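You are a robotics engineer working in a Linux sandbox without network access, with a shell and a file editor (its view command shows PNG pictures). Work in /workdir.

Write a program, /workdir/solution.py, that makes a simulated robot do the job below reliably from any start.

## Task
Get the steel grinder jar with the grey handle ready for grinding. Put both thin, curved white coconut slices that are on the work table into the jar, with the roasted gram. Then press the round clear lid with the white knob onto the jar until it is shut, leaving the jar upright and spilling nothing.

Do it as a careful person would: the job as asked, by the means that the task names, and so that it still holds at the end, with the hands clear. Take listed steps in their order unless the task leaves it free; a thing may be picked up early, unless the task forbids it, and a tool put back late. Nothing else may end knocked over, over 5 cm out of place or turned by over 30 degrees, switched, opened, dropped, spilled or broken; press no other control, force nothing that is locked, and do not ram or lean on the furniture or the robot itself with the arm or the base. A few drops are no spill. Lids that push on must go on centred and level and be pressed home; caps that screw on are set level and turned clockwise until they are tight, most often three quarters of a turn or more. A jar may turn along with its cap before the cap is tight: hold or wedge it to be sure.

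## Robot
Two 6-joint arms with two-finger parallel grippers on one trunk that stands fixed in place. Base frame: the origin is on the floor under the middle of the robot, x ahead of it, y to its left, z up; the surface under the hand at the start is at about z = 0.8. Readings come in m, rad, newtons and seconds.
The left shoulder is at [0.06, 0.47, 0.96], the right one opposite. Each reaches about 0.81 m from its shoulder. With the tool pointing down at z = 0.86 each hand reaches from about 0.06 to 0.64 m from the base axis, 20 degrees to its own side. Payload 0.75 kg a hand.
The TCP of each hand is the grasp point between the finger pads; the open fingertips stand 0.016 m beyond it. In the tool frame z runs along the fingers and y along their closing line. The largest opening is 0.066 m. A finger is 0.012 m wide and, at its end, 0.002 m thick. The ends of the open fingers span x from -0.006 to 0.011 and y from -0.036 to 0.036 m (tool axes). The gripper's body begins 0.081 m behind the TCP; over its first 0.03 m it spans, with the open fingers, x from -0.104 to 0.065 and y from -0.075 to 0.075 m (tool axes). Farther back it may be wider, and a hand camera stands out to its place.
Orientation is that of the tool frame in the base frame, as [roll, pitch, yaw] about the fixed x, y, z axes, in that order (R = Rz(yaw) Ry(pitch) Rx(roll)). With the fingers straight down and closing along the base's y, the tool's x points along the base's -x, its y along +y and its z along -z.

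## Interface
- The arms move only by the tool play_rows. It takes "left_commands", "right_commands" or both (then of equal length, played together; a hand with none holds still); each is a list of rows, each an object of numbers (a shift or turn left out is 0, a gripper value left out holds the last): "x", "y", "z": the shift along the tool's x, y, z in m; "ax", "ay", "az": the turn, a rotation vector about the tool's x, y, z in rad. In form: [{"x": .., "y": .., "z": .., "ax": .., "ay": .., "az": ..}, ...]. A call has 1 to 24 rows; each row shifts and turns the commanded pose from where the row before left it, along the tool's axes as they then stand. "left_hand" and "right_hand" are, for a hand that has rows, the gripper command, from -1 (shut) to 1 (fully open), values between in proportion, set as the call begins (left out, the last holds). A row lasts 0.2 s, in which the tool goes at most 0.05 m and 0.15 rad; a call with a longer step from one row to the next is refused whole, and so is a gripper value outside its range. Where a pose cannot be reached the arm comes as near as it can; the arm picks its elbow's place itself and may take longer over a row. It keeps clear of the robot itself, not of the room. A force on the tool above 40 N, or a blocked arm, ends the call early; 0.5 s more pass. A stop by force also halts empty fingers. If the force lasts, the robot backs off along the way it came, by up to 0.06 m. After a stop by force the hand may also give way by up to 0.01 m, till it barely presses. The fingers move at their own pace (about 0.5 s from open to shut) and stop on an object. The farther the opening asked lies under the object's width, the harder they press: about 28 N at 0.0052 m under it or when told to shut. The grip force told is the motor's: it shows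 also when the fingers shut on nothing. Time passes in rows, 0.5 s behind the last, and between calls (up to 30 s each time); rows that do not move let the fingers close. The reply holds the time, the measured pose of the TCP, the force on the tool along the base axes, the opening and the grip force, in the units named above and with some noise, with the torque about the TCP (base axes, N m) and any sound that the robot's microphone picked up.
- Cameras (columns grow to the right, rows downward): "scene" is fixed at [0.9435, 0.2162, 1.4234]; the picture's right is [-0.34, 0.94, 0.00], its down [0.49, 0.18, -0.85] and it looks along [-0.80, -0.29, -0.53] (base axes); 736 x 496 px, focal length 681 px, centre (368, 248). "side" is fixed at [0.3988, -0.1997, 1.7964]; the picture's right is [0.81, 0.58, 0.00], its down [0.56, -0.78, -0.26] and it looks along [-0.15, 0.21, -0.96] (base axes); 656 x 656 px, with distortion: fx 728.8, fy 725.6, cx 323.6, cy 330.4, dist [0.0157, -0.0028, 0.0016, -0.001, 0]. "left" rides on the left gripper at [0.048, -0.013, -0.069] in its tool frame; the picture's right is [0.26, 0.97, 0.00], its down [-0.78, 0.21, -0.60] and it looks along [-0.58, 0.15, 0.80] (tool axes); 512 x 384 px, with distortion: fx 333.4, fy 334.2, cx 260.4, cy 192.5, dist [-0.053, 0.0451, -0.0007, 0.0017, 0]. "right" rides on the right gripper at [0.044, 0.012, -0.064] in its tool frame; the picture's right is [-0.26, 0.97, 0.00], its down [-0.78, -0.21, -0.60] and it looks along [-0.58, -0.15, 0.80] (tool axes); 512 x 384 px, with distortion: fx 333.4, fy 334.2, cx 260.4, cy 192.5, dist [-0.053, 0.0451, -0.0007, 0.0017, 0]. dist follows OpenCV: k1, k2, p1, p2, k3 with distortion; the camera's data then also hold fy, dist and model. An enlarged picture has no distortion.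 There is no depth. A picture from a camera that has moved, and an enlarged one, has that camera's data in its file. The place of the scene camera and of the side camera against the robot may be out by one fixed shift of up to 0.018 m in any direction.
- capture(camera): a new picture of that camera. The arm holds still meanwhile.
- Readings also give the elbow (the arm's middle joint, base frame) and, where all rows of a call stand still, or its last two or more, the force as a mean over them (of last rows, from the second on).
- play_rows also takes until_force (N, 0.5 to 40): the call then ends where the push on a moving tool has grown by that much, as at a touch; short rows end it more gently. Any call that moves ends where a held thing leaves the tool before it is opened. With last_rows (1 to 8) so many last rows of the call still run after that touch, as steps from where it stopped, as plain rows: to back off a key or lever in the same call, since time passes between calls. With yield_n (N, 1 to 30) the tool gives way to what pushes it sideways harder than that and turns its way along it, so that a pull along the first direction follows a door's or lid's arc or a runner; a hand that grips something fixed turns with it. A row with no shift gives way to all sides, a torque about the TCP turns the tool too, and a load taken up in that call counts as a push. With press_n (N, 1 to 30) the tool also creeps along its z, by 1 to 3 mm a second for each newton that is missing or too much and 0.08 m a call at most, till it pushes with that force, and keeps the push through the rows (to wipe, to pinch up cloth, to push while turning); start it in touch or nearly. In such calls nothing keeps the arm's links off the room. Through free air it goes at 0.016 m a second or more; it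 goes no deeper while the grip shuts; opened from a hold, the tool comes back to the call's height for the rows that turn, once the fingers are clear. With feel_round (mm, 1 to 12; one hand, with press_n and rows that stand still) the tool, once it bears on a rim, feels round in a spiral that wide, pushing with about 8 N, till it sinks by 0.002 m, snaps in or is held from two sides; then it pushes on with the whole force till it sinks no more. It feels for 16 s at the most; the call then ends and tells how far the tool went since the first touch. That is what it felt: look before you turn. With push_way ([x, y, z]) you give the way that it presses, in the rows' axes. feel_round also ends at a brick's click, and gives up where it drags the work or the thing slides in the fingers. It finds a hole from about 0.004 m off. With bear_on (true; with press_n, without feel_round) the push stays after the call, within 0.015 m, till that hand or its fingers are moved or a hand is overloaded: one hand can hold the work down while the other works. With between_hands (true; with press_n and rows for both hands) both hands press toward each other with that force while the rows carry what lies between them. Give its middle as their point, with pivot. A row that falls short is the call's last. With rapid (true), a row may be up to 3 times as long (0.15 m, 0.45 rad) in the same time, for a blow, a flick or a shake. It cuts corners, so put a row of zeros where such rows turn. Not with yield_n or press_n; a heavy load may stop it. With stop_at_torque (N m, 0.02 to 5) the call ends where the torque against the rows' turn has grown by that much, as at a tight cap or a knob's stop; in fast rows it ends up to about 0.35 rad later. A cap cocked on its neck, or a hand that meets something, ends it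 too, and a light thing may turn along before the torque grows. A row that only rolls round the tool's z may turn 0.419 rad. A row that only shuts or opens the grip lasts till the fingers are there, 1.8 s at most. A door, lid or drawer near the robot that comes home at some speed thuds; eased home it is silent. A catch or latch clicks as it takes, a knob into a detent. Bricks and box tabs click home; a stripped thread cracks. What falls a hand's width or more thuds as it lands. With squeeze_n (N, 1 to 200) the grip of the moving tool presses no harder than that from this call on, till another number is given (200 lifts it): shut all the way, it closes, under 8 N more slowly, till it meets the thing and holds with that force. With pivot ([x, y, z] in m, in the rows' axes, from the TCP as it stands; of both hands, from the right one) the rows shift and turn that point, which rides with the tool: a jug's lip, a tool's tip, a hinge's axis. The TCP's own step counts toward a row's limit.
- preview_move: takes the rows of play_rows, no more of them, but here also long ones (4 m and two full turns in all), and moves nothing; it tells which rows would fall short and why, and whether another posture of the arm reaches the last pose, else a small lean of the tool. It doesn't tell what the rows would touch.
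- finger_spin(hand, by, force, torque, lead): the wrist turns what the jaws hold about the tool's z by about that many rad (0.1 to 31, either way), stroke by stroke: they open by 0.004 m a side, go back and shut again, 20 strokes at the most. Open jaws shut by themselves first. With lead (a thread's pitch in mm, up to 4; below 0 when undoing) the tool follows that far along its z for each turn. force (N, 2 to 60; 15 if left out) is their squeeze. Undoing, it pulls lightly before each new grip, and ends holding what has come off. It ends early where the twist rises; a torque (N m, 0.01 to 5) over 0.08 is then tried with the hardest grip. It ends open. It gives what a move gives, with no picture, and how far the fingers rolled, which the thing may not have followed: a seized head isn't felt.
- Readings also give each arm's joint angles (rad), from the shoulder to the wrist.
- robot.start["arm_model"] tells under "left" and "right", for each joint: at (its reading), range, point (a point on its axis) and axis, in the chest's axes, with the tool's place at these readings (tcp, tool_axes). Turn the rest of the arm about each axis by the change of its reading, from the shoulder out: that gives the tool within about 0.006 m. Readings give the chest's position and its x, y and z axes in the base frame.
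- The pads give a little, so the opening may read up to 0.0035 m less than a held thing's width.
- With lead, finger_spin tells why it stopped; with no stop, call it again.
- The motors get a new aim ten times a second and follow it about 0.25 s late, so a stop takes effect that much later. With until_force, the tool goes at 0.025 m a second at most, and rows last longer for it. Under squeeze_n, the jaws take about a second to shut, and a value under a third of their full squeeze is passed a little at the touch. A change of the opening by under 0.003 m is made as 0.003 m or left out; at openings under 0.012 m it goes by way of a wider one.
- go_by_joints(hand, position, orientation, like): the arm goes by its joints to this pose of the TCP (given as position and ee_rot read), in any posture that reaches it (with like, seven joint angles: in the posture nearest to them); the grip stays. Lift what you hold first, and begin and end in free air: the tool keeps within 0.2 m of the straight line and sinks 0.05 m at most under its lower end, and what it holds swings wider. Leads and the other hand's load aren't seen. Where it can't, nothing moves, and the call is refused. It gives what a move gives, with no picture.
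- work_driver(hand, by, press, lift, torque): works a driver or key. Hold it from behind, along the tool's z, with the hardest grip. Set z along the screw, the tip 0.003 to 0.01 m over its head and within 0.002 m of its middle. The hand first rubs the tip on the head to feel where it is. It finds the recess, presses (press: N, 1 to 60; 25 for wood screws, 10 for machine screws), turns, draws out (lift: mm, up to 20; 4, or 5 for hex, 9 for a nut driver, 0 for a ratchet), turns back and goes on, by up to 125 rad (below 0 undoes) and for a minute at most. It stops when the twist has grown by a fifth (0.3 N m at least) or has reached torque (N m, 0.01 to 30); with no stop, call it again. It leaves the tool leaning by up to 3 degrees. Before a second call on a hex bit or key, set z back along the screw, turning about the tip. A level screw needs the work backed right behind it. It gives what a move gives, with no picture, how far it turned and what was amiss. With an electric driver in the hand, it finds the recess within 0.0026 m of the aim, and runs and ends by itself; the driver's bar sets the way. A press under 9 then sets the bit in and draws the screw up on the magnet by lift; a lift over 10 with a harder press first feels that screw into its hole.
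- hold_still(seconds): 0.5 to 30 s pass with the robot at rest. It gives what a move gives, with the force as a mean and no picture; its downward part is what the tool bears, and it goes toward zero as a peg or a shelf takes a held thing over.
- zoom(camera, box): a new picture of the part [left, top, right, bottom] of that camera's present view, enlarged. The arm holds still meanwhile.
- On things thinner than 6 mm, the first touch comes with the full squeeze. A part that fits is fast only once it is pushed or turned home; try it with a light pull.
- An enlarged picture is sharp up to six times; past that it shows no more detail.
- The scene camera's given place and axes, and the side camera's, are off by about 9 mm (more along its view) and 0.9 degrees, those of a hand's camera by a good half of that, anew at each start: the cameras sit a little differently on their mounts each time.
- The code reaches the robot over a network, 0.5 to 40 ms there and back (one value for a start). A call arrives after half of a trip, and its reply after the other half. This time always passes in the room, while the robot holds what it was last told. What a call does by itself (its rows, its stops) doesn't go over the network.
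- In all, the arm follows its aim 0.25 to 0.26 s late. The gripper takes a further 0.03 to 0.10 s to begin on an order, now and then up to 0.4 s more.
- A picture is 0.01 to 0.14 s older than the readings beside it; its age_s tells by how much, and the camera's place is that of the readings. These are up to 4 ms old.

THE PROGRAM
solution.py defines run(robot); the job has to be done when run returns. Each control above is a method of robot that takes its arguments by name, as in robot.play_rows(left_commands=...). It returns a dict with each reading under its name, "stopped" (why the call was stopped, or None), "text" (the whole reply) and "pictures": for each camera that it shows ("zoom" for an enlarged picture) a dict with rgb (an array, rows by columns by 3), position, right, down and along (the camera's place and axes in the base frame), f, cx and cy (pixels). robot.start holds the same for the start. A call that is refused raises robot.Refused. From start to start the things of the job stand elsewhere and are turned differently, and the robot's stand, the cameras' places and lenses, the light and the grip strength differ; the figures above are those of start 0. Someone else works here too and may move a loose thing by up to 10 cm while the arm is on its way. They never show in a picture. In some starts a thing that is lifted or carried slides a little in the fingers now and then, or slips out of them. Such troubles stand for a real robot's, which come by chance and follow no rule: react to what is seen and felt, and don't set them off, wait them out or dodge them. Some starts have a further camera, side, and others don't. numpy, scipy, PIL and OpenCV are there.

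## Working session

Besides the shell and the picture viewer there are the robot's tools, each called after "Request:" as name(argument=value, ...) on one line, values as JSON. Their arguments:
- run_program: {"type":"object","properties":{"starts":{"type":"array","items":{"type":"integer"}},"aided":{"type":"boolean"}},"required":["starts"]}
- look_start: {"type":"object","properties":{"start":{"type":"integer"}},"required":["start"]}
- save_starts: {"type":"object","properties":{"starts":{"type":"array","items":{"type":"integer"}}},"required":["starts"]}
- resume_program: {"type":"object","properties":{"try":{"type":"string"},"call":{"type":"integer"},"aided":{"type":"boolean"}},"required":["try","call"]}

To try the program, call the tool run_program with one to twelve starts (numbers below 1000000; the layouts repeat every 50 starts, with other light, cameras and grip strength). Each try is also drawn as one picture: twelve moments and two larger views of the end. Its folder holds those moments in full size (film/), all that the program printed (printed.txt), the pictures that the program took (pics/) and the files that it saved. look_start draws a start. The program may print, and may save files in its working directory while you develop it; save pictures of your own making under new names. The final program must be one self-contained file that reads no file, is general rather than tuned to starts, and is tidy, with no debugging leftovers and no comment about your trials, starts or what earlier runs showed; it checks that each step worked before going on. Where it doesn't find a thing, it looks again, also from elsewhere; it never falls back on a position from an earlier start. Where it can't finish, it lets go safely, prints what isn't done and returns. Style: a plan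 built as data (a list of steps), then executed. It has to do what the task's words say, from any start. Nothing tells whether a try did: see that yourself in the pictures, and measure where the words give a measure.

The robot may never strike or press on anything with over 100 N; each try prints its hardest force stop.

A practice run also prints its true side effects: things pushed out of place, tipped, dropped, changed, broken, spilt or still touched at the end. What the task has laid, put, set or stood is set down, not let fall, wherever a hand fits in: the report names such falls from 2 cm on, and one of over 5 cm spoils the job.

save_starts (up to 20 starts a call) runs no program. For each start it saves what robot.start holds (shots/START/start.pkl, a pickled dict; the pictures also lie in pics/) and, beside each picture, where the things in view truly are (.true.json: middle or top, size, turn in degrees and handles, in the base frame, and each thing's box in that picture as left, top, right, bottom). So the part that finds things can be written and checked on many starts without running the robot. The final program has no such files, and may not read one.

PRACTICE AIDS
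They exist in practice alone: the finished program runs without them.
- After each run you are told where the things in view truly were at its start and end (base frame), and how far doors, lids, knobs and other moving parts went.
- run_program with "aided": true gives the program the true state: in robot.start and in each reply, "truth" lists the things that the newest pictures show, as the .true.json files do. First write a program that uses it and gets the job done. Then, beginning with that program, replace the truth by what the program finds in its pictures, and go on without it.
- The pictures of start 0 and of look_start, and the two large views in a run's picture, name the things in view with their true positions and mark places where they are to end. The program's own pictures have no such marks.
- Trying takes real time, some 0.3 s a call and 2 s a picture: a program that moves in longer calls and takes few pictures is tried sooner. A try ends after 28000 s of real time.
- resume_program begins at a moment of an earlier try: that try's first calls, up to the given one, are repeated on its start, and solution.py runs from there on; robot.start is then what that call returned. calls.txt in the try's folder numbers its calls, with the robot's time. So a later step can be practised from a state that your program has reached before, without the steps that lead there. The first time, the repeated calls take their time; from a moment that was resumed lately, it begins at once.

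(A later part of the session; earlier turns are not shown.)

```bash
cd /workdir; cat dev/src/6_plan.py dev/src/7_job.py
```

```text
# ------------------------------------------------------------------------ choosing hand poses

PITCHES = np.radians([0, -10, 10, -20, 20, -30, 30])
HEADINGS = np.radians(np.arange(0, 360, 15))
NO_POINTS = np.zeros((0, 3))
SLICE_OPENING = 0.022
LID_OPENING = 0.055
KNOB = np.array([0.0, 0.0, 0.045])      # where the TCP grips the lid, from the lid's foot
ROOM = 0.006                            # the least that the hand keeps from the things


@dataclass(frozen=True)
class Option:
    """A pose of the hand for some purpose; the more awkward, the more it costs."""
    cost: float
    pose: np.ndarray
    pitch: float = 0.0
    opening: float = OPEN


@dataclass(frozen=True)
class Load:
    """A thing in the fingers."""
    pitch: float
    foot: np.ndarray        # the point that it stands on, in the tool frame
    points: np.ndarray      # its outline, in the tool frame


@lru_cache
def hand_surface(opening):
    """Points all over the fingers, the camera and the gripper's body."""
    sections = [finger_corners(side, opening).reshape(-1, 4, 3) for side in (-1, 1)]
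    fingers = [np.linspace(finger[:-1], finger[1:], 6).reshape(-1, 3) for finger in sections]
    parts = [box(np.linspace(back, front, 8), np.linspace(-half, half, round(half / 0.005)), (z, z - 0.015, z - 0.03))
             for back, front, half, z in HAND_PARTS]
    return np.vstack(fingers + parts)


def clearance(points, jar, lid=None):
    """The least distance from these points to the jar and the lid."""
    def over(sideways, upward):
        return np.hypot(np.maximum(sideways, 0), np.maximum(upward, 0)).min()

    x, y, z = place(np.linalg.inv(jar), points).T
    radius = np.hypot(x, y)
    least = min(over(np.abs(radius - 0.056) - 0.004, z - JAR_TOP), over(radius - 0.066, z - 0.04),
                over(np.maximum(np.abs(x - 0.089) - 0.036, np.abs(y) - 0.016), z - 0.113))
    if lid is not None:
        x, y, z = place(np.linalg.inv(lid), points).T
        least = min(least, over(np.hypot(x, y) - 0.06, z - 0.02), over(np.hypot(x, y) - 0.016, z - 0.047))
    return least


def slice_grasps(arc):
    """Grasps across a slice. It is so thin that only upright fingers, their tips on the table, can lift it."""
    for way, flip, skew in product(np.linspace(-0.015, 0.015, 7), (0.0, np.pi), np.radians([0, -10, 10, -20, 20])):
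        point, heading = arc.at(way)
        pose = hand_pose(point, heading + flip + skew, point=FINGERTIP)
        yield Option((130 * way) ** 2 + 6 * abs(skew), pose, 0.0, SLICE_OPENING)


def drag_grasps(arc):
    """Leaning grasps, across a slice or from end to end, by which it can be dragged."""
    middle, along = arc.at(0.0)
    chord = (arc.line[0] + arc.line[-1]) / 2
    for pitch, flip, skew in product(PITCHES, (0.0, np.pi), np.radians([0, -12, 12])):
        corner = FINGERTIP + [0.003 * np.sign(pitch), 0.0, 0.0]
        lift, cost = UP * 0.002 * abs(np.sin(pitch)), 5 * abs(pitch) + 8 * abs(skew)
        yield Option(cost, hand_pose(middle + lift, along + flip + skew, pitch, point=corner), pitch, SLICE_OPENING)
        yield Option(cost + 1, hand_pose(chord + lift, along + np.pi / 2 + flip + skew, pitch, point=corner), pitch)


def slice_drops(jar, outline, taken):
    """Poses that hold a slice just over the gram, if possible beside the spindle and the `taken` spots."""
    taken = cKDTree(place(jar, np.vstack([taken, np.zeros(3)]))[:, :2])
    lowest = np.vstack([outline] + [finger_corners(side, SLICE_OPENING)[:4] for side in (-1, 1)])
    margins = np.where(np.arange(len(lowest)) < len(outline), 0.003, 0.007)
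    for heading, ahead, aside in product(HEADINGS, (0.0, -0.008, 0.008), (0.0, -0.012, 0.012, -0.02, 0.02)):
        point = jar[:3, 3] + ahead * direction(heading) + aside * direction(heading + np.pi / 2)
        distances = taken.query(place(hand_pose(point, heading, point=FINGERTIP), outline)[:, :2])[0]
        overlap = np.mean(np.clip(1.5 - distances / 0.011, 0, 1))
        for pitch, roll in product(PITCHES, np.radians([0, 10, 18] if aside else [0]) * np.sign(aside)):
            pose = hand_pose(point, heading, pitch, roll, FINGERTIP)
            x, y, z = (place(pose, lowest) - jar[:3, 3]).T
            height = np.max(np.where(np.hypot(x, y) < 0.012, SPINDLE, GRAM) - TABLE + margins - z)
            cost = 4 * abs(pitch) + 3 * abs(roll) + 6 * overlap
            yield Option(cost, shifted(pose, UP * height), pitch, SLICE_OPENING)


def knob_grasps(lid, pitches):
    """Grasps on the knob of a lid at this pose; leaning toward the camera spoils its view."""
    for heading, pitch in product(HEADINGS, pitches):
        pose = lid @ hand_pose(KNOB, heading, pitch, point=(0.002, 0.0, 0.0))
        yield Option(3 * abs(pitch) + 10 * max(pitch, 0), pose, pitch, LID_OPENING)


def viewpoints(target, distance, slant, pitch):
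    """Poses from which the hand's camera sees a target at this distance and slant from above."""
    for heading in HEADINGS:
        eye = target + distance * (UP * np.cos(slant) - direction(heading) * np.sin(slant))
        yield Option(distance * 10 + slant * 5, hand_pose(eye, heading, pitch, point=CAMERA), pitch)


def cheapest(arm, options, jar, lid=None, load=NO_POINTS):
    """The cheapest option that an arm can come down to clear of jar and lid, or None."""
    twist, ranked = arm.twist(arm.pose), []
    for option in options:
        stretch = np.linalg.norm(arm.wrist(option.pose) + UP * 0.02)
        if stretch < WRIST_REACH - 0.003 and abs(arm.twist(option.pose)) < 2.9:
            strain = 40 * max(stretch - 0.565, 0) + 0.2 * abs(arm.twist(option.pose) - twist)
            ranked.append(replace(option, cost=option.cost + strain))
    best = None
    for option in sorted(ranked, key=lambda option: option.cost):
        if best and option.cost >= best.cost:
            break
        body = np.vstack([hand_surface(option.opening), load])
        if clearance(place(option.pose, body), jar, lid) > ROOM:
            way = arm.way_up(option.pose)
            room = clearance(np.vstack([place(pose, body) for pose in way]), jar, lid)
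            cost = option.cost + 400 * max(0.013 - room, 0)
            if room > ROOM and (not best or cost < best.cost):
                if arm.joints_for(way[0]) is not None and arm.joints_for(way[-1]) is not None:
                    best = replace(option, cost=cost)
    return best


# ----------------------------------------------------------------------------------- the job

# Poses of the left hand for looking over the table (x, y, z, heading and pitch in degrees);
# the right hand mirrors them.
SURVEY = ((0.20, 0.27, 1.10, -15, -12), (0.22, 0.08, 1.08, -15, -12), (0.38, 0.36, 1.08, -105, -10),
          (0.36, 0.20, 1.00, -95, 0), (0.50, 0.22, 1.02, 175, -10), (0.34, 0.04, 1.00, 70, -5))
SURVEY_SHIFTS = ((0.0, 0.0), (0.0, -0.03), (0.0, 0.05))     # for looking again from elsewhere
SPARE_SPOTS = box(np.arange(0.065, 0.25, 0.02), np.arange(-0.28, 0.29, 0.02), [TABLE])    # from the near edge
AROUND_RIM = cylinder((0.08, 0.09), (0.07, 0.15))
SLICES = 2
SLICE_SQUEEZE = 7.5     # a slice breaks under a firm grip
HANDOVER_COST = 15.0
OFF_THE_LATCH = np.array([-0.0008, 0.0, 0.0])   # the latch stands close beside the lid's way down
ON_ITS_FACES = 0.0045   # the opening under which a slice has rolled in the fingers and may hang lower
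EMPTY = 0.0007          # the opening under which the fingers hold nothing


class Job:
    """What is known of the things, and the actions that the plan is made of."""

    def __init__(self, robot):
        self.robot = robot
        self.arms = [Arm(robot, name) for name in ("left", "right")]
        self.table = None
        self.misses = 0                 # surveys in a row that did not find everything
        self.jar = self.lid = None      # poses of their feet
        self.lid_in_hand = None
        self.lid_aim = OFF_THE_LATCH    # where the lid is aimed, from the jar's middle
        self.slices = []                # those on the table
        self.released = 0               # the slices let go over the gram
        self.loaded = 0                 # the slices known to lie in the jar
        self.taken = NO_POINTS          # the spots in the jar that these cover
        self.parked = False

    def other(self, arm):
        return self.arms[arm is self.arms[0]]

    @property
    def snapped(self):
        return any(arm.snapped for arm in self.arms)

    @property
    def shut(self):
        """Whether the lid was heard to go home, and was last seen to sit on the jar."""
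        if self.lid is None or not self.snapped:
            return False
        return np.linalg.norm(self.lid[:3, 3] - self.jar[:3, 3] - UP * SEAT) < 0.007 and tilt_of(self.lid) < 0.05

    # Looking.

    def look(self, arm, points=None):
        """A picture from a hand. A whole one is placed by the table's grain, and refines the hand's pose."""
        view = arm.capture(points)
        view.mask_fingers()
        modelled = view.hand
        if points is None and self.table.settle(view):
            arm.touch_up = view.hand @ np.linalg.inv(modelled)
        else:
            view.hand, view.pose = arm.touch_up @ view.hand, arm.touch_up @ view.pose
        return view

    def watch(self, worker):
        """An enlarged picture of the jar's top from the hand that isn't working."""
        return self.look(self.other(worker), place(self.jar, AROUND_RIM))

    def sweep(self, arm, take):
        """Pictures of the table from all round, each made by take()."""
        self.other(arm).park()
        arm.rise()
        arm.grip(OPEN)
        ahead, aside = SURVEY_SHIFTS[self.misses % len(SURVEY_SHIFTS)]
        views = []
        for x, y, z, heading, pitch in SURVEY:
            position = x + ahead, arm.side * (y + aside), z
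            arm.move(hand_pose(position, arm.side * np.radians(heading), np.radians(pitch)))
            views.append(take())
        arm.park()
        return views

    def calibrate(self):
        """Calibrates both arms on their first sweeps, and gives the pictures of these."""
        shots = []
        for arm in self.arms:
            views = self.sweep(arm, arm.capture)
            find_mount(arm, views)
            for view in views:
                arm.locate(view)
                view.mask_fingers()
                shots.append((arm, view))
        self.table = TableMap(shots)
        return [view for _, view in shots]

    def survey(self):
        """Finds the jar, the lid and the slices anew."""
        if self.table is None:
            views = self.calibrate()
        else:
            views = [view for arm in self.arms for view in self.sweep(arm, lambda: self.look(arm))]
        self.misses += 1
        self.slices = []
        area = Grid(WORK_AREA, 0.002)
        jar, self.lid = find_jar(views, area), find_standing(views, LID_RING, area)
        if self.lid is None and self.jar is not None:
            self.lid = find_standing(views, LID_RING, Grid.around(self.jar[:2, 3], 0.06, 0.002), TABLE + SEAT, 5)
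            jar = self.jar if jar is None and self.lid is not None else jar
        if jar is None or self.lid is None:
            raise Trouble(f"the {'jar' if jar is None else 'lid'} is not in sight")
        self.jar = jar
        if self.loaded < SLICES:
            hidden = place(jar, JAR_BODY), place(jar, JAR_HANDLE), place(self.lid, LID_BODY)
            area = Grid(WORK_AREA, 0.001)
            self.slices = find_slices(paleness(views, area, hidden), area, not self.released)[:SLICES]
            counts = [self.released, SLICES - len(self.slices)]
            counts.append(self.count_slices() if any(counts) else 0)
            self.loaded = self.released = int(np.median(counts))
        if len(self.slices) + self.loaded >= SLICES:
            self.misses = 0

    def look_down(self, target):
        """Brings the hand that gets there best to look straight down on a target; gives that arm."""
        options = [option for slant, pitch in ((0, -25), (6, -20), (12, -10))
                   for option in viewpoints(target, 0.23, np.radians(slant), np.radians(pitch))]
        choices = [(cheapest(arm, options, self.jar), arm) for arm in self.arms]
        choices = [(option.cost + 3 * apart(arm.pose[:3, 3], target), option, arm) for option, arm in choices if option]
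        if not choices:
            raise Trouble("no hand can look down on the jar")
        _, option, arm = min(choices, key=lambda choice: choice[0])
        self.post_watcher(arm, option.pose[:3, 3])
        arm.grip(OPEN)
        arm.travel(option.pose)
        return arm

    def count_slices(self):
        """How many slices are to be seen in the jar."""
        for _ in range(3):
            arm = self.look_down(np.r_[self.jar[:2, 3], GRAM])
            if self.check_jar(arm):
                view = self.look(arm, place(self.jar, cylinder((0.06, GRAM - TABLE))))
                count, self.taken = slices_in_jar(view, self.jar)
                return count
        raise Trouble("the jar does not stay put")

    def post_watcher(self, worker, *places):
        """Brings the other hand to where it sees the jar and keeps off the worker at these places."""
        watcher, rim = self.other(worker), self.jar[:3, 3] + UP * 0.1
        options = []
        for distance, slant, pitch in ((0.4, 49, 20), (0.47, 49, 20), (0.5, 58, 28), (0.6, 62, 30)):
            for option in viewpoints(rim, distance, np.radians(slant), np.radians(pitch)):
                spot = option.pose[:3, 3]
                if all(apart(spot, each) > 0.22 and watcher.side * (spot - each)[1] > 0.15 for each in (rim, *places)):
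                    cost = option.cost + 3 * apart(spot, watcher.pose[:3, 3]) - 8 * watcher.side * (spot - rim)[1]
                    options.append(replace(option, cost=cost))
        choice = cheapest(watcher, options, self.jar)
        if choice is None:
            watcher.park()
        elif np.abs(gap(watcher.pose, choice.pose)).max() > 0.05:
            watcher.travel(choice.pose)
            watcher.grip(OPEN)
            self.look(watcher)

    def check_jar(self, worker):
        """Measures the jar anew with both hands' cameras; tells whether it has stayed where it was."""
        before, own = self.jar, self.look(worker)
        jar = fit_band([own, self.watch(worker)], JAR_RIM, before)
        if jar is None or apart(jar[:3, 3], before[:3, 3]) > 0.004:
            views = [own, self.look(self.other(worker))]
            centre = search_band(views, JAR_RIM, Grid.around(before[:2, 3], 0.12, 0.002))[0]
            views[1] = self.look(self.other(worker), AROUND_RIM + np.r_[centre, TABLE])
            jar = find_jar(views, Grid.around(centre, 0.01, 0.002))
        if jar is None:
            raise Trouble("the jar is no longer in sight")
        self.jar = jar
        return apart(jar[:3, 3], before[:3, 3]) < 0.004

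    # Picking up and putting down.

    def choose_pick(self, grasps, goals, lid):
        """The arm and the grasp by which a thing is best brought to one of goals(grasp), or else handed over."""
        plans = []
        for pitch, arm in product(PITCHES, self.arms):
            least = min((cost for cost, _, _ in plans), default=np.inf)
            grasp = cheapest(arm, (each for each in grasps if each.pitch == pitch and each.cost < least), self.jar, lid)
            if grasp and grasp.cost < least:
                goal = cheapest(arm, goals(grasp), self.jar)
                plans.append((grasp.cost + (goal.cost if goal else HANDOVER_COST), arm, grasp))
        return min(plans, key=lambda plan: plan[0], default=(None, None, None))[1:]

    def approach(self, arm, grasp):
        """Brings the open hand to a little over a grasp, and gives its picture from there."""
        self.post_watcher(arm, grasp.pose[:3, 3])
        arm.rise()
        arm.grip(grasp.opening)
        arm.travel(grasp.pose)
        way = arm.way_up(grasp.pose)
        arm.move(way[5], 0.03)
        open_jar_near = self.lid[2, 3] < TABLE + SEAT / 2 and apart(grasp.pose[:3, 3], self.jar[:3, 3]) < 0.3
        if open_jar_near and not self.check_jar(arm):
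            raise Trouble("the jar has been moved")
        arm.move(way[3], 0.02)
        arm.move(arm.raised(grasp.pose, 0.028), 0.02)
        return self.look(arm)

    def off_slices(self, grasps):
        """These grasps, made dearer where a slice that is still to be fetched lies between or under the fingers."""
        others = np.vstack([NO_POINTS] + [arc.line for arc in self.slices])
        for grasp in grasps:
            x, y, _ = (place(np.linalg.inv(grasp.pose), others) - FINGERTIP).T
            in_the_way = (np.abs(x) < 0.011) & (np.abs(y) < grasp.opening / 2 + 0.008)
            yield replace(grasp, cost=grasp.cost + 5 * in_the_way.sum())

    def lift(self, arm, pitch, foot, points):
        """Lifts what is in the fingers: a thing that stands on `foot`, with this outline."""
        to_tool = np.linalg.inv(arm.pose)
        arm.load = Load(pitch, place(to_tool, foot), place(to_tool, points))
        arm.move(arm.raised(arm.pose, 0.014), 0.012, within=0.004)
        self.check_load(arm)
        arm.rise()
        self.check_load(arm)

    @staticmethod
    def check_load(arm):
        if arm.opening < EMPTY:
            raise Trouble("it has slipped from the fingers")

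    @staticmethod
    def let_go(arm):
        arm.grip(np.clip(arm.opening + 0.012, 0.018, OPEN))
        arm.load = None
        arm.rise()

    def bring(self, arm, goals, height, outline=NO_POINTS):
        """Carries the load to `height` over the best of goals() at the jar, wherever that now is.

        Gives that goal, or None if the arm reaches none.
        """
        for _ in range(3):
            goal = cheapest(arm, goals(), self.jar, load=outline)
            if goal is None:
                return None
            self.post_watcher(arm)
            arm.travel(goal.pose)
            arm.move(arm.raised(goal.pose, height), 0.02)
            self.check_load(arm)
            before = self.jar
            if self.check_jar(arm):
                return shifted(goal.pose, self.jar[:3, 3] - before[:3, 3])
        raise Trouble("the jar does not stay put")

    def spare_spots(self, shoulder, start):
        """Free spots of the table, each with a cost that grows away from `start` and out of easy reach."""
        for spot in SPARE_SPOTS + [self.table.near_edge, 0.0, 0.0]:
            room = clearance(LID_BODY + spot, self.jar, self.lid)
            if room > 0.015 and all(apart(spot, arc.middle) > 0.09 for arc in self.slices):
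                yield 100 * max(apart(spot, shoulder), 0.5) + 100 * max(0.05 - room, 0) + 10 * apart(spot, start), spot

    def set_down(self, arm):
        """Puts the load on a free spot of the table, within reach of the arm nearest to the jar."""
        shoulder = min((each.shoulder for each in self.arms), key=lambda point: apart(point, self.jar[:3, 3]))
        options = [Option(cost, hand_pose(spot, heading, arm.load.pitch, point=arm.load.foot))
                   for cost, spot in self.spare_spots(shoulder, arm.pose[:3, 3]) for heading in HEADINGS]
        spot = cheapest(arm, options, self.jar, self.lid, arm.load.points)
        if spot is None:
            raise Trouble("there is no free spot to put it down")
        self.other(arm).park()
        arm.travel(spot.pose)
        arm.move(arm.raised(spot.pose, 0.025), 0.02)
        self.look(arm)
        arm.lower(shifted(spot.pose, -UP * 0.002))
        arm.ease()
        self.let_go(arm)

    def free_hands(self):
        """Puts down whatever is held, and takes the hands up."""
        for arm in self.arms:
            arm.play([arm.command] * 5)
            if arm.opening < EMPTY or self.shut or (arm.load is None and arm.squeeze > 1):
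                self.let_go(arm)
            arm.rise()
            if arm.load is not None:
                self.set_down(arm)

    # The slices.

    def pinch(self, arm, grasp, arc):
        """Brings the fingertips down on both sides of a slice, and shuts them gently."""
        if not shows_slice(self.approach(arm, grasp), arc):
            raise Trouble("the slice is no longer where it was")
        least, most = (0.002, 0.0115) if grasp.opening == SLICE_OPENING else (0.03, 0.062)
        for _ in range(3):
            if arm.touch_down(shifted(grasp.pose, -UP * 0.002)) > 0.0055:
                raise Trouble("a finger has landed on something")
            arm.grip(0.0, SLICE_SQUEEZE)
            if arm.opening < least:
                raise Trouble("the fingers have missed the slice")
            if arm.opening < most:
                return
            arm.grip(grasp.opening)
            arm.move(arm.raised(grasp.pose, 0.012), 0.012)
        raise Trouble("the fingers do not close on the slice")

    def drag_slice(self, arc):
        """Drags a slice that no upright hand can get at to a spot where one can."""
        def way_to(spot):
            return np.linspace(0, spot - arc.middle, round(apart(spot, arc.middle) / 0.015) + 2)[1:]

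        def free(spot):
            points = np.vstack([place(grasp.pose, hand_surface(grasp.opening)), arc.line])
            swept = (points + way_to(spot)[:, None]).reshape(-1, 3)
            return (clearance(swept, self.jar, self.lid) > ROOM
                    and all(cKDTree(swept).query(other.line)[0].min() > 0.012 for other in self.slices)
                    and arm.joints_for(shifted(grasp.pose, spot - arc.middle)) is not None)

        arm, grasp = self.choose_pick(list(self.off_slices(drag_grasps(arc))), lambda grasp: (), self.lid)
        spots = [] if arm is None else sorted(self.spare_spots(arm.shoulder, arc.middle), key=lambda each: each[0])
        spot = next((spot for _, spot in spots if free(spot)), None)
        if spot is None:
            raise Trouble("no hand can get at the slice")
        self.pinch(arm, grasp, arc)
        start = arm.pose
        try:
            for shift in way_to(spot):
                arm.move(shifted(start, shift), 0.008)
        finally:
            self.let_go(arm)

    def load_slice(self):
        """Brings one slice from the table onto the gram, or else to where it is easier to get at."""
        def drops(grasp):
            return slice_drops(self.jar, place(np.linalg.inv(grasp.pose), arc.line), self.taken)

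        if not self.slices:
            raise Trouble("no slice is in sight on the table")
        arc = self.slices.pop(0)
        arm, grasp = self.choose_pick(list(self.off_slices(slice_grasps(arc))), drops, self.lid)
        if arm is None:
            return self.drag_slice(arc)
        self.pinch(arm, grasp, arc)
        self.lift(arm, 0.0, place(arm.pose, FINGERTIP) - UP * 0.005, arc.line + UP * 0.003)

        drop = self.bring(arm, lambda: drops(grasp), 0.07, arm.load.points)
        if drop is None:
            return self.set_down(arm)
        arm.move(arm.raised(drop, 0.05), 0.012, within=0.003)
        arm.move(arm.raised(drop, 0.02), 0.012)
        if arm.opening < ON_ITS_FACES:
            drop = shifted(drop, UP * 0.005)
        if arm.lower(drop, 0.005) > 0.006:
            raise Trouble("the hand does not get down to the gram")
        if not self.check_jar(arm):
            raise Trouble("the jar has been moved")
        self.check_load(arm)
        self.let_go(arm)
        self.released += 1
        self.loaded = min(self.count_slices(), self.released)

    # The lid.

    def seats(self, grasp):
        """The hand's poses with the lid, held by this grasp, on the jar."""
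        return knob_grasps(frame(position=self.jar[:3, 3] + UP * SEAT), [grasp.pitch])

    def take_lid(self):
        """Lifts the lid by its knob; gives the arm and the grasp."""
        arm, grasp = self.choose_pick(list(knob_grasps(self.lid, PITCHES)), self.seats, None)
        if arm is None:
            raise Trouble("no hand can get at the lid")
        lid = fit_band([self.approach(arm, grasp)], LID_RING, self.lid, 3)
        if lid is None:
            raise Trouble("the lid is no longer where it was")
        pose = shifted(grasp.pose, lid[:3, 3] - self.lid[:3, 3])
        if arm.lower(pose) > 0.003:
            raise Trouble("a finger has landed on something")
        arm.move(pose, 0.012, within=0.0015)
        arm.grip(0.0)
        if not 0.022 < arm.opening < 0.035:
            raise Trouble("the fingers have missed the lid's knob")
        self.lid_in_hand, self.lid = np.linalg.inv(arm.pose) @ lid, None
        self.lift(arm, grasp.pitch, lid[:3, 3], place(lid, LID_BODY))
        return arm, grasp

    def held_lid(self, arm):
        """The lid's pose: its tilt as the other hand sees it, its place as this one does."""
        self.check_load(arm)
        own, other = self.look(arm), self.watch(arm)
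        lid = fit_band([own, other], LID_RING, own.hand @ self.lid_in_hand, 5, (0.012, 0.005, 0.002))
        if lid is None:
            raise Trouble("the lid does not show in the fingers")
        for view, free in ((other, 5), (own, 3)):
            refined = fit_band([view], LID_RING, lid, free, (0.003, 0.002))
            lid = lid if refined is None else refined
        self.lid_in_hand = np.linalg.inv(own.hand) @ lid
        return lid

    def seated_hand(self, arm, shift):
        """The hand's pose, turned as little as may be, that holds the lid level and so far off its seat."""
        lid = self.held_lid(arm)
        change = np.r_[self.jar[:3, 3] + UP * SEAT + shift - lid[:3, 3], np.cross(lid[:3, 2], UP)]
        return nudge(change, lid[:3, 3]) @ arm.pose

    def seat_lid(self, arm):
        """Lowers the lid until its skirt is inside the jar's rim; tells whether it got there.

        A lid that catches on the rim leans toward the side that it has to go to. One that stays
        level has met the latch.
        """
        aside = self.jar[:3, :3] @ self.lid_aim
        for height in (0.02, 0.011):
            arm.move(self.seated_hand(arm, aside + UP * height), 0.012, within=0.0015)
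        arm.lower(self.seated_hand(arm, aside), 0.002)
        lid = np.linalg.inv(self.jar) @ self.held_lid(arm)
        if lid[2, 3] + LID_RING.radius * tilt_of(lid) < JAR_TOP - 0.0007:
            return True
        way = lid[:3, 2] * [1, 1, 0] if tilt_of(lid) > 0.025 else OFF_THE_LATCH
        self.lid_aim = self.lid_aim + 0.001 * way / np.linalg.norm(way)
        arm.ease()
        return False

    def press(self, arm):
        """Presses straight down, harder and harder, until the lid snaps home or the arm nears its limit."""
        start = arm.pose
        for _ in range(14):
            if self.snapped or arm.force[2] > 28 or np.linalg.norm(arm.force) > 35:
                break
            arm.move(shifted(start, UP * (arm.pose[2, 3] - start[2, 3] - 0.004)), 0.012)
        arm.ease()

    def close_jar(self):
        """Takes the lid by its knob, sets it on the jar and presses it home."""
        arm, grasp = self.take_lid()
        self.lid_aim = OFF_THE_LATCH
        for each in self.arms:
            each.snapped = False
        for _ in range(5):
            if self.bring(arm, lambda: self.seats(grasp), 0.04) is None:
                return self.set_down(arm)
            try:
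                if self.seat_lid(arm):
                    self.press(arm)
            except Trouble as trouble:
                self.check_load(arm)
                print(f"while setting the lid on: {trouble}")
            if self.snapped:
                break
        else:
            raise Trouble("the lid does not go home")
        self.lid = frame(position=self.jar[:3, 3] + UP * SEAT)
        self.let_go(arm)
        arm = self.look_down(self.lid[:3, 3] - UP * 0.04)
        self.lid = fit_band([self.look(arm), self.watch(arm)], LID_RING, self.lid, 5, (0.01, 0.005, 0.002))

    def clear_hands(self):
        for arm in self.arms:
            arm.park()
        self.parked = True


@dataclass(frozen=True)
class Step:
    name: str
    act: object
    done: object
    tries: int


PLAN = [
    Step("find the jar, its lid and the slices", Job.survey, lambda job: job.lid is not None and job.slices, 4),
    Step("put the first slice into the jar", Job.load_slice, lambda job: job.loaded >= 1, 8),
    Step("put the second slice into the jar", Job.load_slice, lambda job: job.loaded >= 2, 8),
    Step("press the lid shut", Job.close_jar, lambda job: job.shut, 6),
    Step("take the hands clear", Job.clear_hands, lambda job: job.parked, 2),
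]


def carry_out(job, step):
    """Tries a step until its check holds; before each further try, looks at everything anew."""
    for attempt in range(step.tries):
        try:
            if attempt:
                job.free_hands()
                job.survey()
            if not step.done(job):
                step.act(job)
            if step.done(job):
                return True
        except (Trouble, job.robot.Refused) as trouble:
            print(f"{step.name}: {trouble}")
    return False


def run(robot):
    job = Job(robot)
    for index, step in enumerate(PLAN):
        if not carry_out(job, step):
            for tidy_up in (job.free_hands, job.clear_hands):
                try:
                    tidy_up()
                except (Trouble, robot.Refused) as trouble:
                    print(f"while stopping: {trouble}")
            print("Not done: " + "; ".join(later.name for later in PLAN[index:]) + ".")
            return
    print("Done: both slices are in the jar and its lid is shut.")
```

```bash
cd /workdir; cat dev/src/5_detect.py; cat dev/e20.py
```

```text
# ---------------------------------------------------------------------------- finding things

def whiteness(rgb):
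    return np.log(rgb[..., 1] + rgb[..., 2] + 20)


def blueness(rgb):
    return np.log((rgb[..., 2] + 12) / (rgb[..., 0] + 12))


@dataclass(frozen=True)
class Band:
    """A level ring on a round thing that stands out from what lies on both sides of it."""
    radius: float
    height: float       # over the thing's foot
    width: float
    shade: object       # what it has more of than its surroundings
    contrast: float     # the least that counts


JAR_RIM = Band(0.0565, 0.1022, 0.004, blueness, 0.08)
LID_RING = Band(0.0541, 0.0087, 0.0096, whiteness, 0.12)


def search_band(views, band, grid, foot=TABLE):
    """The best place on the grid for a band's middle, and the share of its edges that show there."""
    pad = int((band.radius + band.width) / grid.step) + 2
    wide = Grid(tuple(np.add(grid.box, np.array([-1, -1, 1, 1]) * pad * grid.step)), grid.step)
    votes = np.zeros((3,) + wide.size[::-1], np.float32)
    for view in views:
        rgb, seen = view.from_above(wide, foot + band.height)
        shade = cv2.GaussianBlur(band.shade(rgb), (0, 0), 0.7)
        slope = np.array(np.gradient(shade)[::-1])
        votes[:2] += seen * slope / (np.hypot(*slope) + band.contrast / 5)
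        votes[2] += seen
    offsets = np.stack(np.meshgrid(*[np.arange(-pad, pad + 1) * grid.step] * 2))
    radii = np.hypot(*offsets) + 1e-9
    inner, outer = (np.exp(-((radii - band.radius - side * band.width / 2) / grid.step) ** 2) for side in (-1, 1))
    total = (inner + outer).sum()
    agree = sum(cv2.filter2D(votes[axis], -1, (inner - outer) * offsets[axis] / radii / total) for axis in (0, 1))
    shown = cv2.filter2D(votes[2], -1, (inner + outer) / total)
    score = (agree / np.maximum(shown + 0.1, min(0.5 * len(views), 1.5)))[pad:-pad, pad:-pad]
    best = np.unravel_index(score.argmax(), score.shape)
    return grid.xy(best[::-1]), float(score[best])


def trace_band(view, band, pose, span):
    """The rays to the middle line of a band, looked for within `span` of where `pose` puts it."""
    step = 0.0002
    half = round(band.width / 2 / step)
    flank = min(half, 10)
    reach = round(span / step) + half + flank
    outward = direction(np.linspace(0, 2 * np.pi, 180, endpoint=False))
    radii = band.radius + step * np.arange(-reach, reach + 1)
    pixels = view.pixels(place(pose, outward[:, None] * radii[:, None] + UP * band.height)).astype(np.float32)
    shade = band.shade(cv2.remap(cv2.GaussianBlur(view.rgb, (0, 0), 0.7), pixels, None, cv2.INTER_LINEAR))
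    clear = cv2.remap(view.clear, pixels, None, cv2.INTER_NEAREST).all(1)
    shade = ndimage.uniform_filter1d(shade, 3, 0, mode="wrap")
    rise = ndimage.correlate1d(shade, np.r_[-np.ones(flank), 0, np.ones(flank)] / flank, 1)
    up, down = rise[:, flank:-flank - 2 * half], -rise[:, flank + 2 * half:-flank]
    best = np.sqrt(np.maximum(up, 0) * np.maximum(down, 0)).argmax(1)
    rows = np.arange(len(best))
    good = clear & (np.minimum(up, down)[rows, best] > band.contrast) & (best > 0) & (best < up.shape[1] - 1)
    return view.rays(pixels[rows, best + half + flank][good]) @ view.pose[:3, :3].T


def off_circle(eye, rays, pose, radius, height):
    """How far outside a circle of a thing the rays pass."""
    eye, rays = place(np.linalg.inv(pose), eye), rays @ pose[:3, :3]
    return np.linalg.norm(eye[:2] + rays[:, :2] * (height - eye[2]) / rays[:, 2:], axis=1) - radius


def fit_band(views, band, pose, free=2, spans=(0.005, 0.002)):
    """The pose of a band's thing, refined from `pose`; None if it isn't there.

    Of x, y, z and the two tilts, the first `free` may change.
    """
    scale = np.array([0.001, 0.001, 0.001, 0.02, 0.02])[:free]
    for span in spans:
        traces = [(view.pose[:3, 3], trace_band(view, band, pose, span)) for view in views]
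        if sum(len(rays) for _, rays in traces) < 45:
            return None

        def moved(change):
            return nudge(np.r_[change, np.zeros(6 - free)], pose[:3, 3]) @ pose

        def misses(change):
            return np.concatenate([off_circle(eye, rays, moved(change), band.radius, band.height)
                                   for eye, rays in traces] + [0.00002 * change / scale])

        fit = least_squares(misses, np.zeros(free), loss="cauchy", f_scale=0.0004, x_scale=scale)
        pose = moved(fit.x)
    return pose if (np.abs(fit.fun[:-free]) < 0.0008).sum() >= 45 else None


def find_standing(views, band, grid, foot=TABLE, free=2):
    centre, score = search_band(views, band, grid, foot)
    return fit_band(views, band, frame(position=[*centre, foot]), free) if score > 0.2 else None


def cylinder(*sections):
    """Corner points round the z axis, from (radius, height) pairs."""
    outward = direction(np.linspace(0, 2 * np.pi, 24, endpoint=False))
    return np.vstack([outward * radius + UP * height for radius, height in sections])


def box(xs, ys, zs):
    return np.array([(x, y, z) for x in xs for y in ys for z in zs])


GRAM = TABLE + 0.054        # the top of the gram in the jar
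SPINDLE = TABLE + 0.063     # the top of the spindle in its middle
JAR_TOP = 0.104             # over the jar's foot
SEAT = 0.0995               # of the lid's foot over the jar's, before it is pressed home
JAR_BODY = cylinder((0.066, 0.0), (0.066, 0.014), (0.059, JAR_TOP))
JAR_HANDLE = box((0.05, 0.124), (-0.014, 0.014), (0.0, 0.113))
LID_BODY = cylinder((0.06, 0.0), (0.06, 0.01), (0.016, 0.047))


def find_jar(views, grid):
    """The pose of the jar's foot, with x toward its handle, or None."""
    jar = find_standing(views, JAR_RIM, grid)
    if jar is None:
        return None
    angles = np.radians(np.arange(0, 360, 2))
    top = direction(angles)[:, None] * np.linspace(0.066, 0.1, 12)[:, None] + jar[:3, 3] + UP * 0.111
    pale, count = np.zeros(len(angles)), np.zeros(len(angles))
    for view in views:
        pixels = view.pixels(top).astype(np.float32)
        clear = cv2.remap(view.clear, pixels, None, cv2.INTER_NEAREST)
        rgb = cv2.remap(view.rgb, pixels, None, cv2.INTER_LINEAR)
        table = view.rgb[view.clear > 0]
        grey = np.minimum(blueness(rgb) - np.median(blueness(table)), whiteness(rgb) - np.median(whiteness(table)))
        pale += (np.clip(grey, -0.1, 0.2) * clear).mean(1)
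        count += clear.mean(1)
    pale = ndimage.gaussian_filter1d(pale / (count + 0.2), 2, mode="wrap")
    return frame(turn(UP * angles[pale.argmax()]), jar[:3, 3])


def paleness(views, grid, hidden):
    """How much paler than its surroundings each place of the table is; views with glare on it count less."""
    total, weights = np.zeros((2,) + grid.size[::-1])
    for view in views:
        clear = view.clear
        for body in hidden:
            clear = clear & view.without(body, 0.006)
        rgb, seen = view.from_above(grid, TABLE + 0.004, clear)
        if seen.any():
            shade = cv2.GaussianBlur(whiteness(rgb), (0, 0), 0.0008 / grid.step)
            shade = np.where(seen, shade, masked_blur(shade, seen, 0.008 / grid.step))
            coarse = cv2.resize(shade, None, fx=grid.step / 0.003, fy=grid.step / 0.003, interpolation=cv2.INTER_AREA)
            around = cv2.resize(ndimage.median_filter(coarse, 13), grid.size)
            weight = seen * np.exp(-3 * (around - np.median(around[seen])).clip(-0.5, 1.5))
            total, weights = total + weight * (shade - around), weights + weight
    return total / np.maximum(weights, 1e-6)


@dataclass
class Slice:
    """A coconut slice on the table, as an arc."""
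    centre: np.ndarray
    radius: float
    facing: float       # the angle from the arc's centre to its middle
    length: float
    width: float
    merit: float

    @classmethod
    def through(cls, spots, merit):
        """The arc that fits these spots best."""
        mean = spots.mean(0)
        along, across = np.linalg.svd(spots - mean, full_matrices=False)[2]
        bend = np.polyfit((spots - mean) @ along, (spots - mean) @ across, 2)[0]

        def misses(centre):
            radii = np.linalg.norm(spots - centre, axis=1)
            return radii - radii.mean()

        centre = least_squares(misses, mean + 0.03 * np.sign(bend) * across, x_scale=0.01, max_nfev=30).x
        arms = (spots - centre) @ [1, 1j]
        facing, radius = np.angle(arms.mean()), np.abs(arms).mean()
        angles = np.angle(arms * np.exp(-1j * facing))
        length, width = np.sqrt(12) * radius * angles.std(), np.sqrt(12) * np.abs(arms).std()
        return cls(centre, radius, facing, length, width, merit)

    def at(self, way):
        """The point so far along the arc from its middle, and the arc's heading there."""
        angle = self.facing + way / self.radius
        return np.r_[self.centre, TABLE] + self.radius * direction(angle), angle + np.pi / 2

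    @property
    def shaped(self):
        return 0.012 < self.radius < 0.12 and 0.036 < self.length < 0.068 and 0.004 < self.width < 0.012

    @property
    def middle(self):
        return self.at(0.0)[0]

    @property
    def line(self):
        return np.array([self.at(way)[0] for way in np.linspace(-0.5, 0.5, 13) * self.length])


def blobs(mask, grid, least, most):
    """The connected parts of a mask whose area lies between these limits."""
    count, labels, stats, _ = cv2.connectedComponentsWithStats(
        cv2.morphologyEx(mask.astype(np.uint8), cv2.MORPH_OPEN, np.ones((3, 3))))
    return [np.nonzero(labels == label) for label in range(1, count)
            if least < stats[label, cv2.CC_STAT_AREA] * grid.step ** 2 < most]


def two_arcs(spots, merit):
    """The two arcs that best fit the spots of two slices which touch or cross."""
    bearings = np.angle((spots - spots.mean(0)) @ [1, 1j])
    least, best = np.inf, []
    for angle, fold in product(np.linspace(0, np.pi, 6, endpoint=False), (1, 2)):
        first = np.sin(fold * bearings + angle) > 0
        for _ in range(6):
            if not 0.2 < first.mean() < 0.8:
                break
            arcs = [Slice.through(spots[part], merit) for part in (first, ~first)]
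            distances = np.array([cKDTree(arc.line[:, :2]).query(spots)[0] for arc in arcs])
            first = distances[0] < distances[1]
            if all(arc.shaped for arc in arcs) and (miss := np.mean(distances.min(0) ** 2)) < least:
                least, best = miss, arcs
    return best


def merit_of(pale, blob, level, step):
    """How clearly a blob that is paler than `level` stands out, ends sharply and has calm surroundings."""
    own = np.zeros(pale.shape, bool)
    own[blob] = True
    distance, to_others = (cv2.distanceTransform((~mask).astype(np.uint8), cv2.DIST_L2, 3) * step
                           for mask in (own, (pale > level) & ~ndimage.binary_dilation(own)))
    unrest = np.median(np.abs(pale[(distance > 0.005) & (distance < 0.018)]))
    runs_on = np.percentile(np.where(to_others > 0.002, pale, 0)[(distance > 0.003) & (distance < 0.005)], 97)
    return float(np.median(pale[blob]) - 3 * unrest - runs_on / 2)


def find_slices(pale, grid, both):
    """The pale, thin, curved things in a map of paleness, the likeliest first.

    If `both` slices are looked for and none lies by itself, a blob may be the two together.
    """
    found, heaps = [], []
    for level in (0.35, 0.25, 0.5):
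        for blob in blobs(pale > level, grid, 200e-6, 1100e-6):
            spots, merit = grid.xy(np.transpose(blob[::-1])), merit_of(pale, blob, level, grid.step)
            arc, area = Slice.through(spots, merit), len(spots) * grid.step ** 2
            if merit > 0.17 and all(apart(arc.middle, old.middle) > 0.008 for old in found):
                if arc.shaped and area > 0.75 * arc.length * arc.width:
                    found.append(arc)
                elif area > 480e-6:
                    heaps.append((spots, merit))
    if both and heaps and not found:
        found = two_arcs(*max(heaps, key=lambda heap: heap[1]))
    return sorted(found, key=lambda arc: -arc.merit)


def shows_slice(view, arc):
    """Whether a picture from close by still shows something pale where a slice was."""
    pixels = view.pixels(arc.line[2:-2] + UP * 0.004).astype(np.float32)
    clear = cv2.remap(view.clear, pixels[None], None, cv2.INTER_NEAREST)[0] > 0
    shade = whiteness(cv2.remap(view.rgb, pixels[None], None, cv2.INTER_LINEAR))[0]
    table = np.percentile(whiteness(view.rgb[view.clear > 0]), 30)
    return not clear.any() or np.percentile(shade[clear], 25) > table + 0.25


def slices_in_jar(view, jar):
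    """How many slices lie on the gram, and the spots that they cover, in the jar's frame."""
    grid = Grid.around(jar[:2, 3], 0.056, 0.0005)
    rgb, seen = view.from_above(grid, GRAM + 0.004)
    offsets = grid.points() - jar[:2, 3]
    radii = np.linalg.norm(offsets, axis=-1)
    seen &= (radii < 0.048) & (radii > 0.009)
    shade = cv2.GaussianBlur(blueness(rgb) + 0.3 * whiteness(rgb), (0, 0), 1.5)
    slope = least_squares(lambda plane: (shade - offsets @ plane[:2] - plane[2])[seen][::7], np.zeros(3), loss="soft_l1",
                          f_scale=0.05).x
    shade = np.where(seen, shade - offsets @ slope[:2] - slope[2], 0).astype(np.float32)
    bars = np.zeros_like(shade)
    for angle in np.linspace(0, np.pi, 12, endpoint=False):
        end = np.round(14 * direction(angle)[:2]).astype(int)
        bar = cv2.line(np.zeros((33, 33), np.uint8), (16 - end).tolist(), (16 + end).tolist(), 1, 3)
        bars = np.maximum(bars, cv2.morphologyEx(shade, cv2.MORPH_OPEN, bar))
    parts = blobs(bars > 0.17, grid, 100e-6, 1.0)
    count = sum(1 + (len(part[0]) * grid.step ** 2 > 560e-6) for part in parts)
    spots = np.vstack([np.zeros((0, 2))] + [grid.xy(np.transpose(part[::-1])[::10]) for part in parts])
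    return count, place(np.linalg.inv(jar), np.c_[spots, np.full(len(spots), GRAM)])

import random, json
def _tr(name):
    return [v for k,v in _ST['last'].items() if k.startswith(name)][0]
_OUT=open('res.jsonl','w')
def _e2e(arc,inset=0.003):
    chord=(arc.line[0]+arc.line[-1])/2+inset*direction(arc.facing)
    for flip in (0.0,np.pi):
        yield Option(0,hand_pose(chord,arc.facing+flip,0.0,point=FINGERTIP),0.0,OPEN)
def _refind(job,arm,name):
    arm.load=None; arm.grip(OPEN); arm.rise(); job.look(arm)
    c=_tr(name)[0].copy(); c[2]=TABLE; views=[]
    for slant in (5,25):
        o=cheapest(arm,viewpoints(c,0.25,np.radians(slant),np.radians(-20+slant*0.6)),job.jar)
        if o is None: continue
        arm.move(o.pose); views.append(job.look(arm))
    g=Grid.around(c[:2],0.07,0.001)
    arcs=[a for a in find_slices(paleness(views,g,()),g,False) if apart(a.middle,c)<0.025]
    return arcs[0] if arcs else None

def _grasps(arc,pitch,flip,a,inset):
    chord=(arc.line[0]+arc.line[-1])/2+inset*direction(arc.facing)
    low=FINGERTIP+[0.005*np.sign(pitch),0,0]
    heading=arc.facing+flip
    yield Option(0,hand_pose(chord-(a*np.sign(pitch))*direction(heading)*(-1 if _SIGN<0 else 1),heading,pitch,point=low),pitch,OPEN)
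_p=hand_pose([0,0,0],0.0,0.3); _SIGN=0
def _grasps(arc,pitch,flip,a,inset):
    chord=(arc.line[0]+arc.line[-1])/2+inset*direction(arc.facing); heading=arc.facing+flip
    if not pitch: yield Option(0,hand_pose(chord,heading,0.0,point=FINGERTIP),0.0,OPEN); return
    P=hand_pose([0,0,0],heading,pitch); ends=place(P,[FINGERTIP+[s*0.005,0,0] for s in(-1,1)]); k=ends[:,2].argmin()
    up=(ends[1-k]-ends[k])*[1,1,0]; up/=np.linalg.norm(up)
    yield Option(0,hand_pose(chord-a*up,heading,pitch,point=FINGERTIP+[(2*k-1)*0.005,0,0]),pitch,OPEN)
def _exp(robot):
    job=Job(robot); rnd=random.Random(int(robot.start['left_position'][0]*1e6)+5)
    job.survey(); arm=job.arms[1]; job.arms[0].park()
    arcs={('coconut slice0.05' if a.radius>0.027 else 'coconut slice0.04'):a for a in job.slices}; job.slices=[]
    for name,arc in arcs.items():
        end=_ST['t']+330
        while _ST['t']<end and arc is not None:
            for _ in range(30):
                pitch=rnd.choice(list(PITCHES[:5])*2+list(PITCHES[5:])); flip=rnd.choice([0,np.pi]); a=rnd.choice([0.002,0.004]); inset=0.003
                g=cheapest(arm,_grasps(arc,pitch,flip,a,inset),job.jar,job.lid)
                if g: break
            else: break
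            ends=place(g.pose,[FINGERTIP+[s*0.005,0,0] for s in(-1,1)]); k=ends[:,2].argmin()
            R=dict(n=_ST['n'],kind=name[-1],pitch=round(np.degrees(pitch)),a=a,toapex=bool((ends[1-k]-ends[k])@direction(arc.facing)>0),tilt0=_tr(name)[1],stage='approach',ws=[],
                   arc=[*arc.centre,arc.radius,arc.facing,arc.length,arc.width])
            try:
                arm.rise(); arm.grip(g.opening); arm.travel(g.pose)
                arm.move(arm.raised(g.pose,0.028),0.02); job.look(arm); R['view']=len(_V)-1
                R['left']=arm.touch_down(shifted(g.pose,-UP*0.002)); R['stage']='shut'; R['fz']=arm.force[2]; R['off']=(np.linalg.inv(g.pose)@arm.pose)[:3,3].tolist()
                job.look(arm); R['view2']=len(_V)-1
                arm.grip(0.03,7.5); R['ws'].append((arm.opening,arm.squeeze))
                if not 0.036<arm.opening<0.054: raise Trouble('missed')
                R['stage']='lift'; z0=arm.pose[2,3]
                arm.move(arm.raised(arm.pose,0.014),0.012,within=0.004); R['ws'].append((arm.opening,arm.squeeze))
                if arm.opening<0.036: raise Trouble('slipped')
                R['stage']='hold'; arm.play([arm.command]*12); R['ws'].append((arm.opening,arm.squeeze))
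                if arm.opening<0.036: raise Trouble('slipped')
                R['stage']='ok'; B=arm.pose.copy(); B[2,3]=z0+0.003; arm.lower(B)
            except Trouble as e: R['err']=str(e)[-60:]; R['at']=arm.pose[:3,3].tolist(); R['g']=arm.squeeze
            arc=_refind(job,arm,name); R['lands']=_tr(name)[0].tolist()
            print(json.dumps(R),file=_OUT,flush=True)
_run=_exp
_KEEP=False
```

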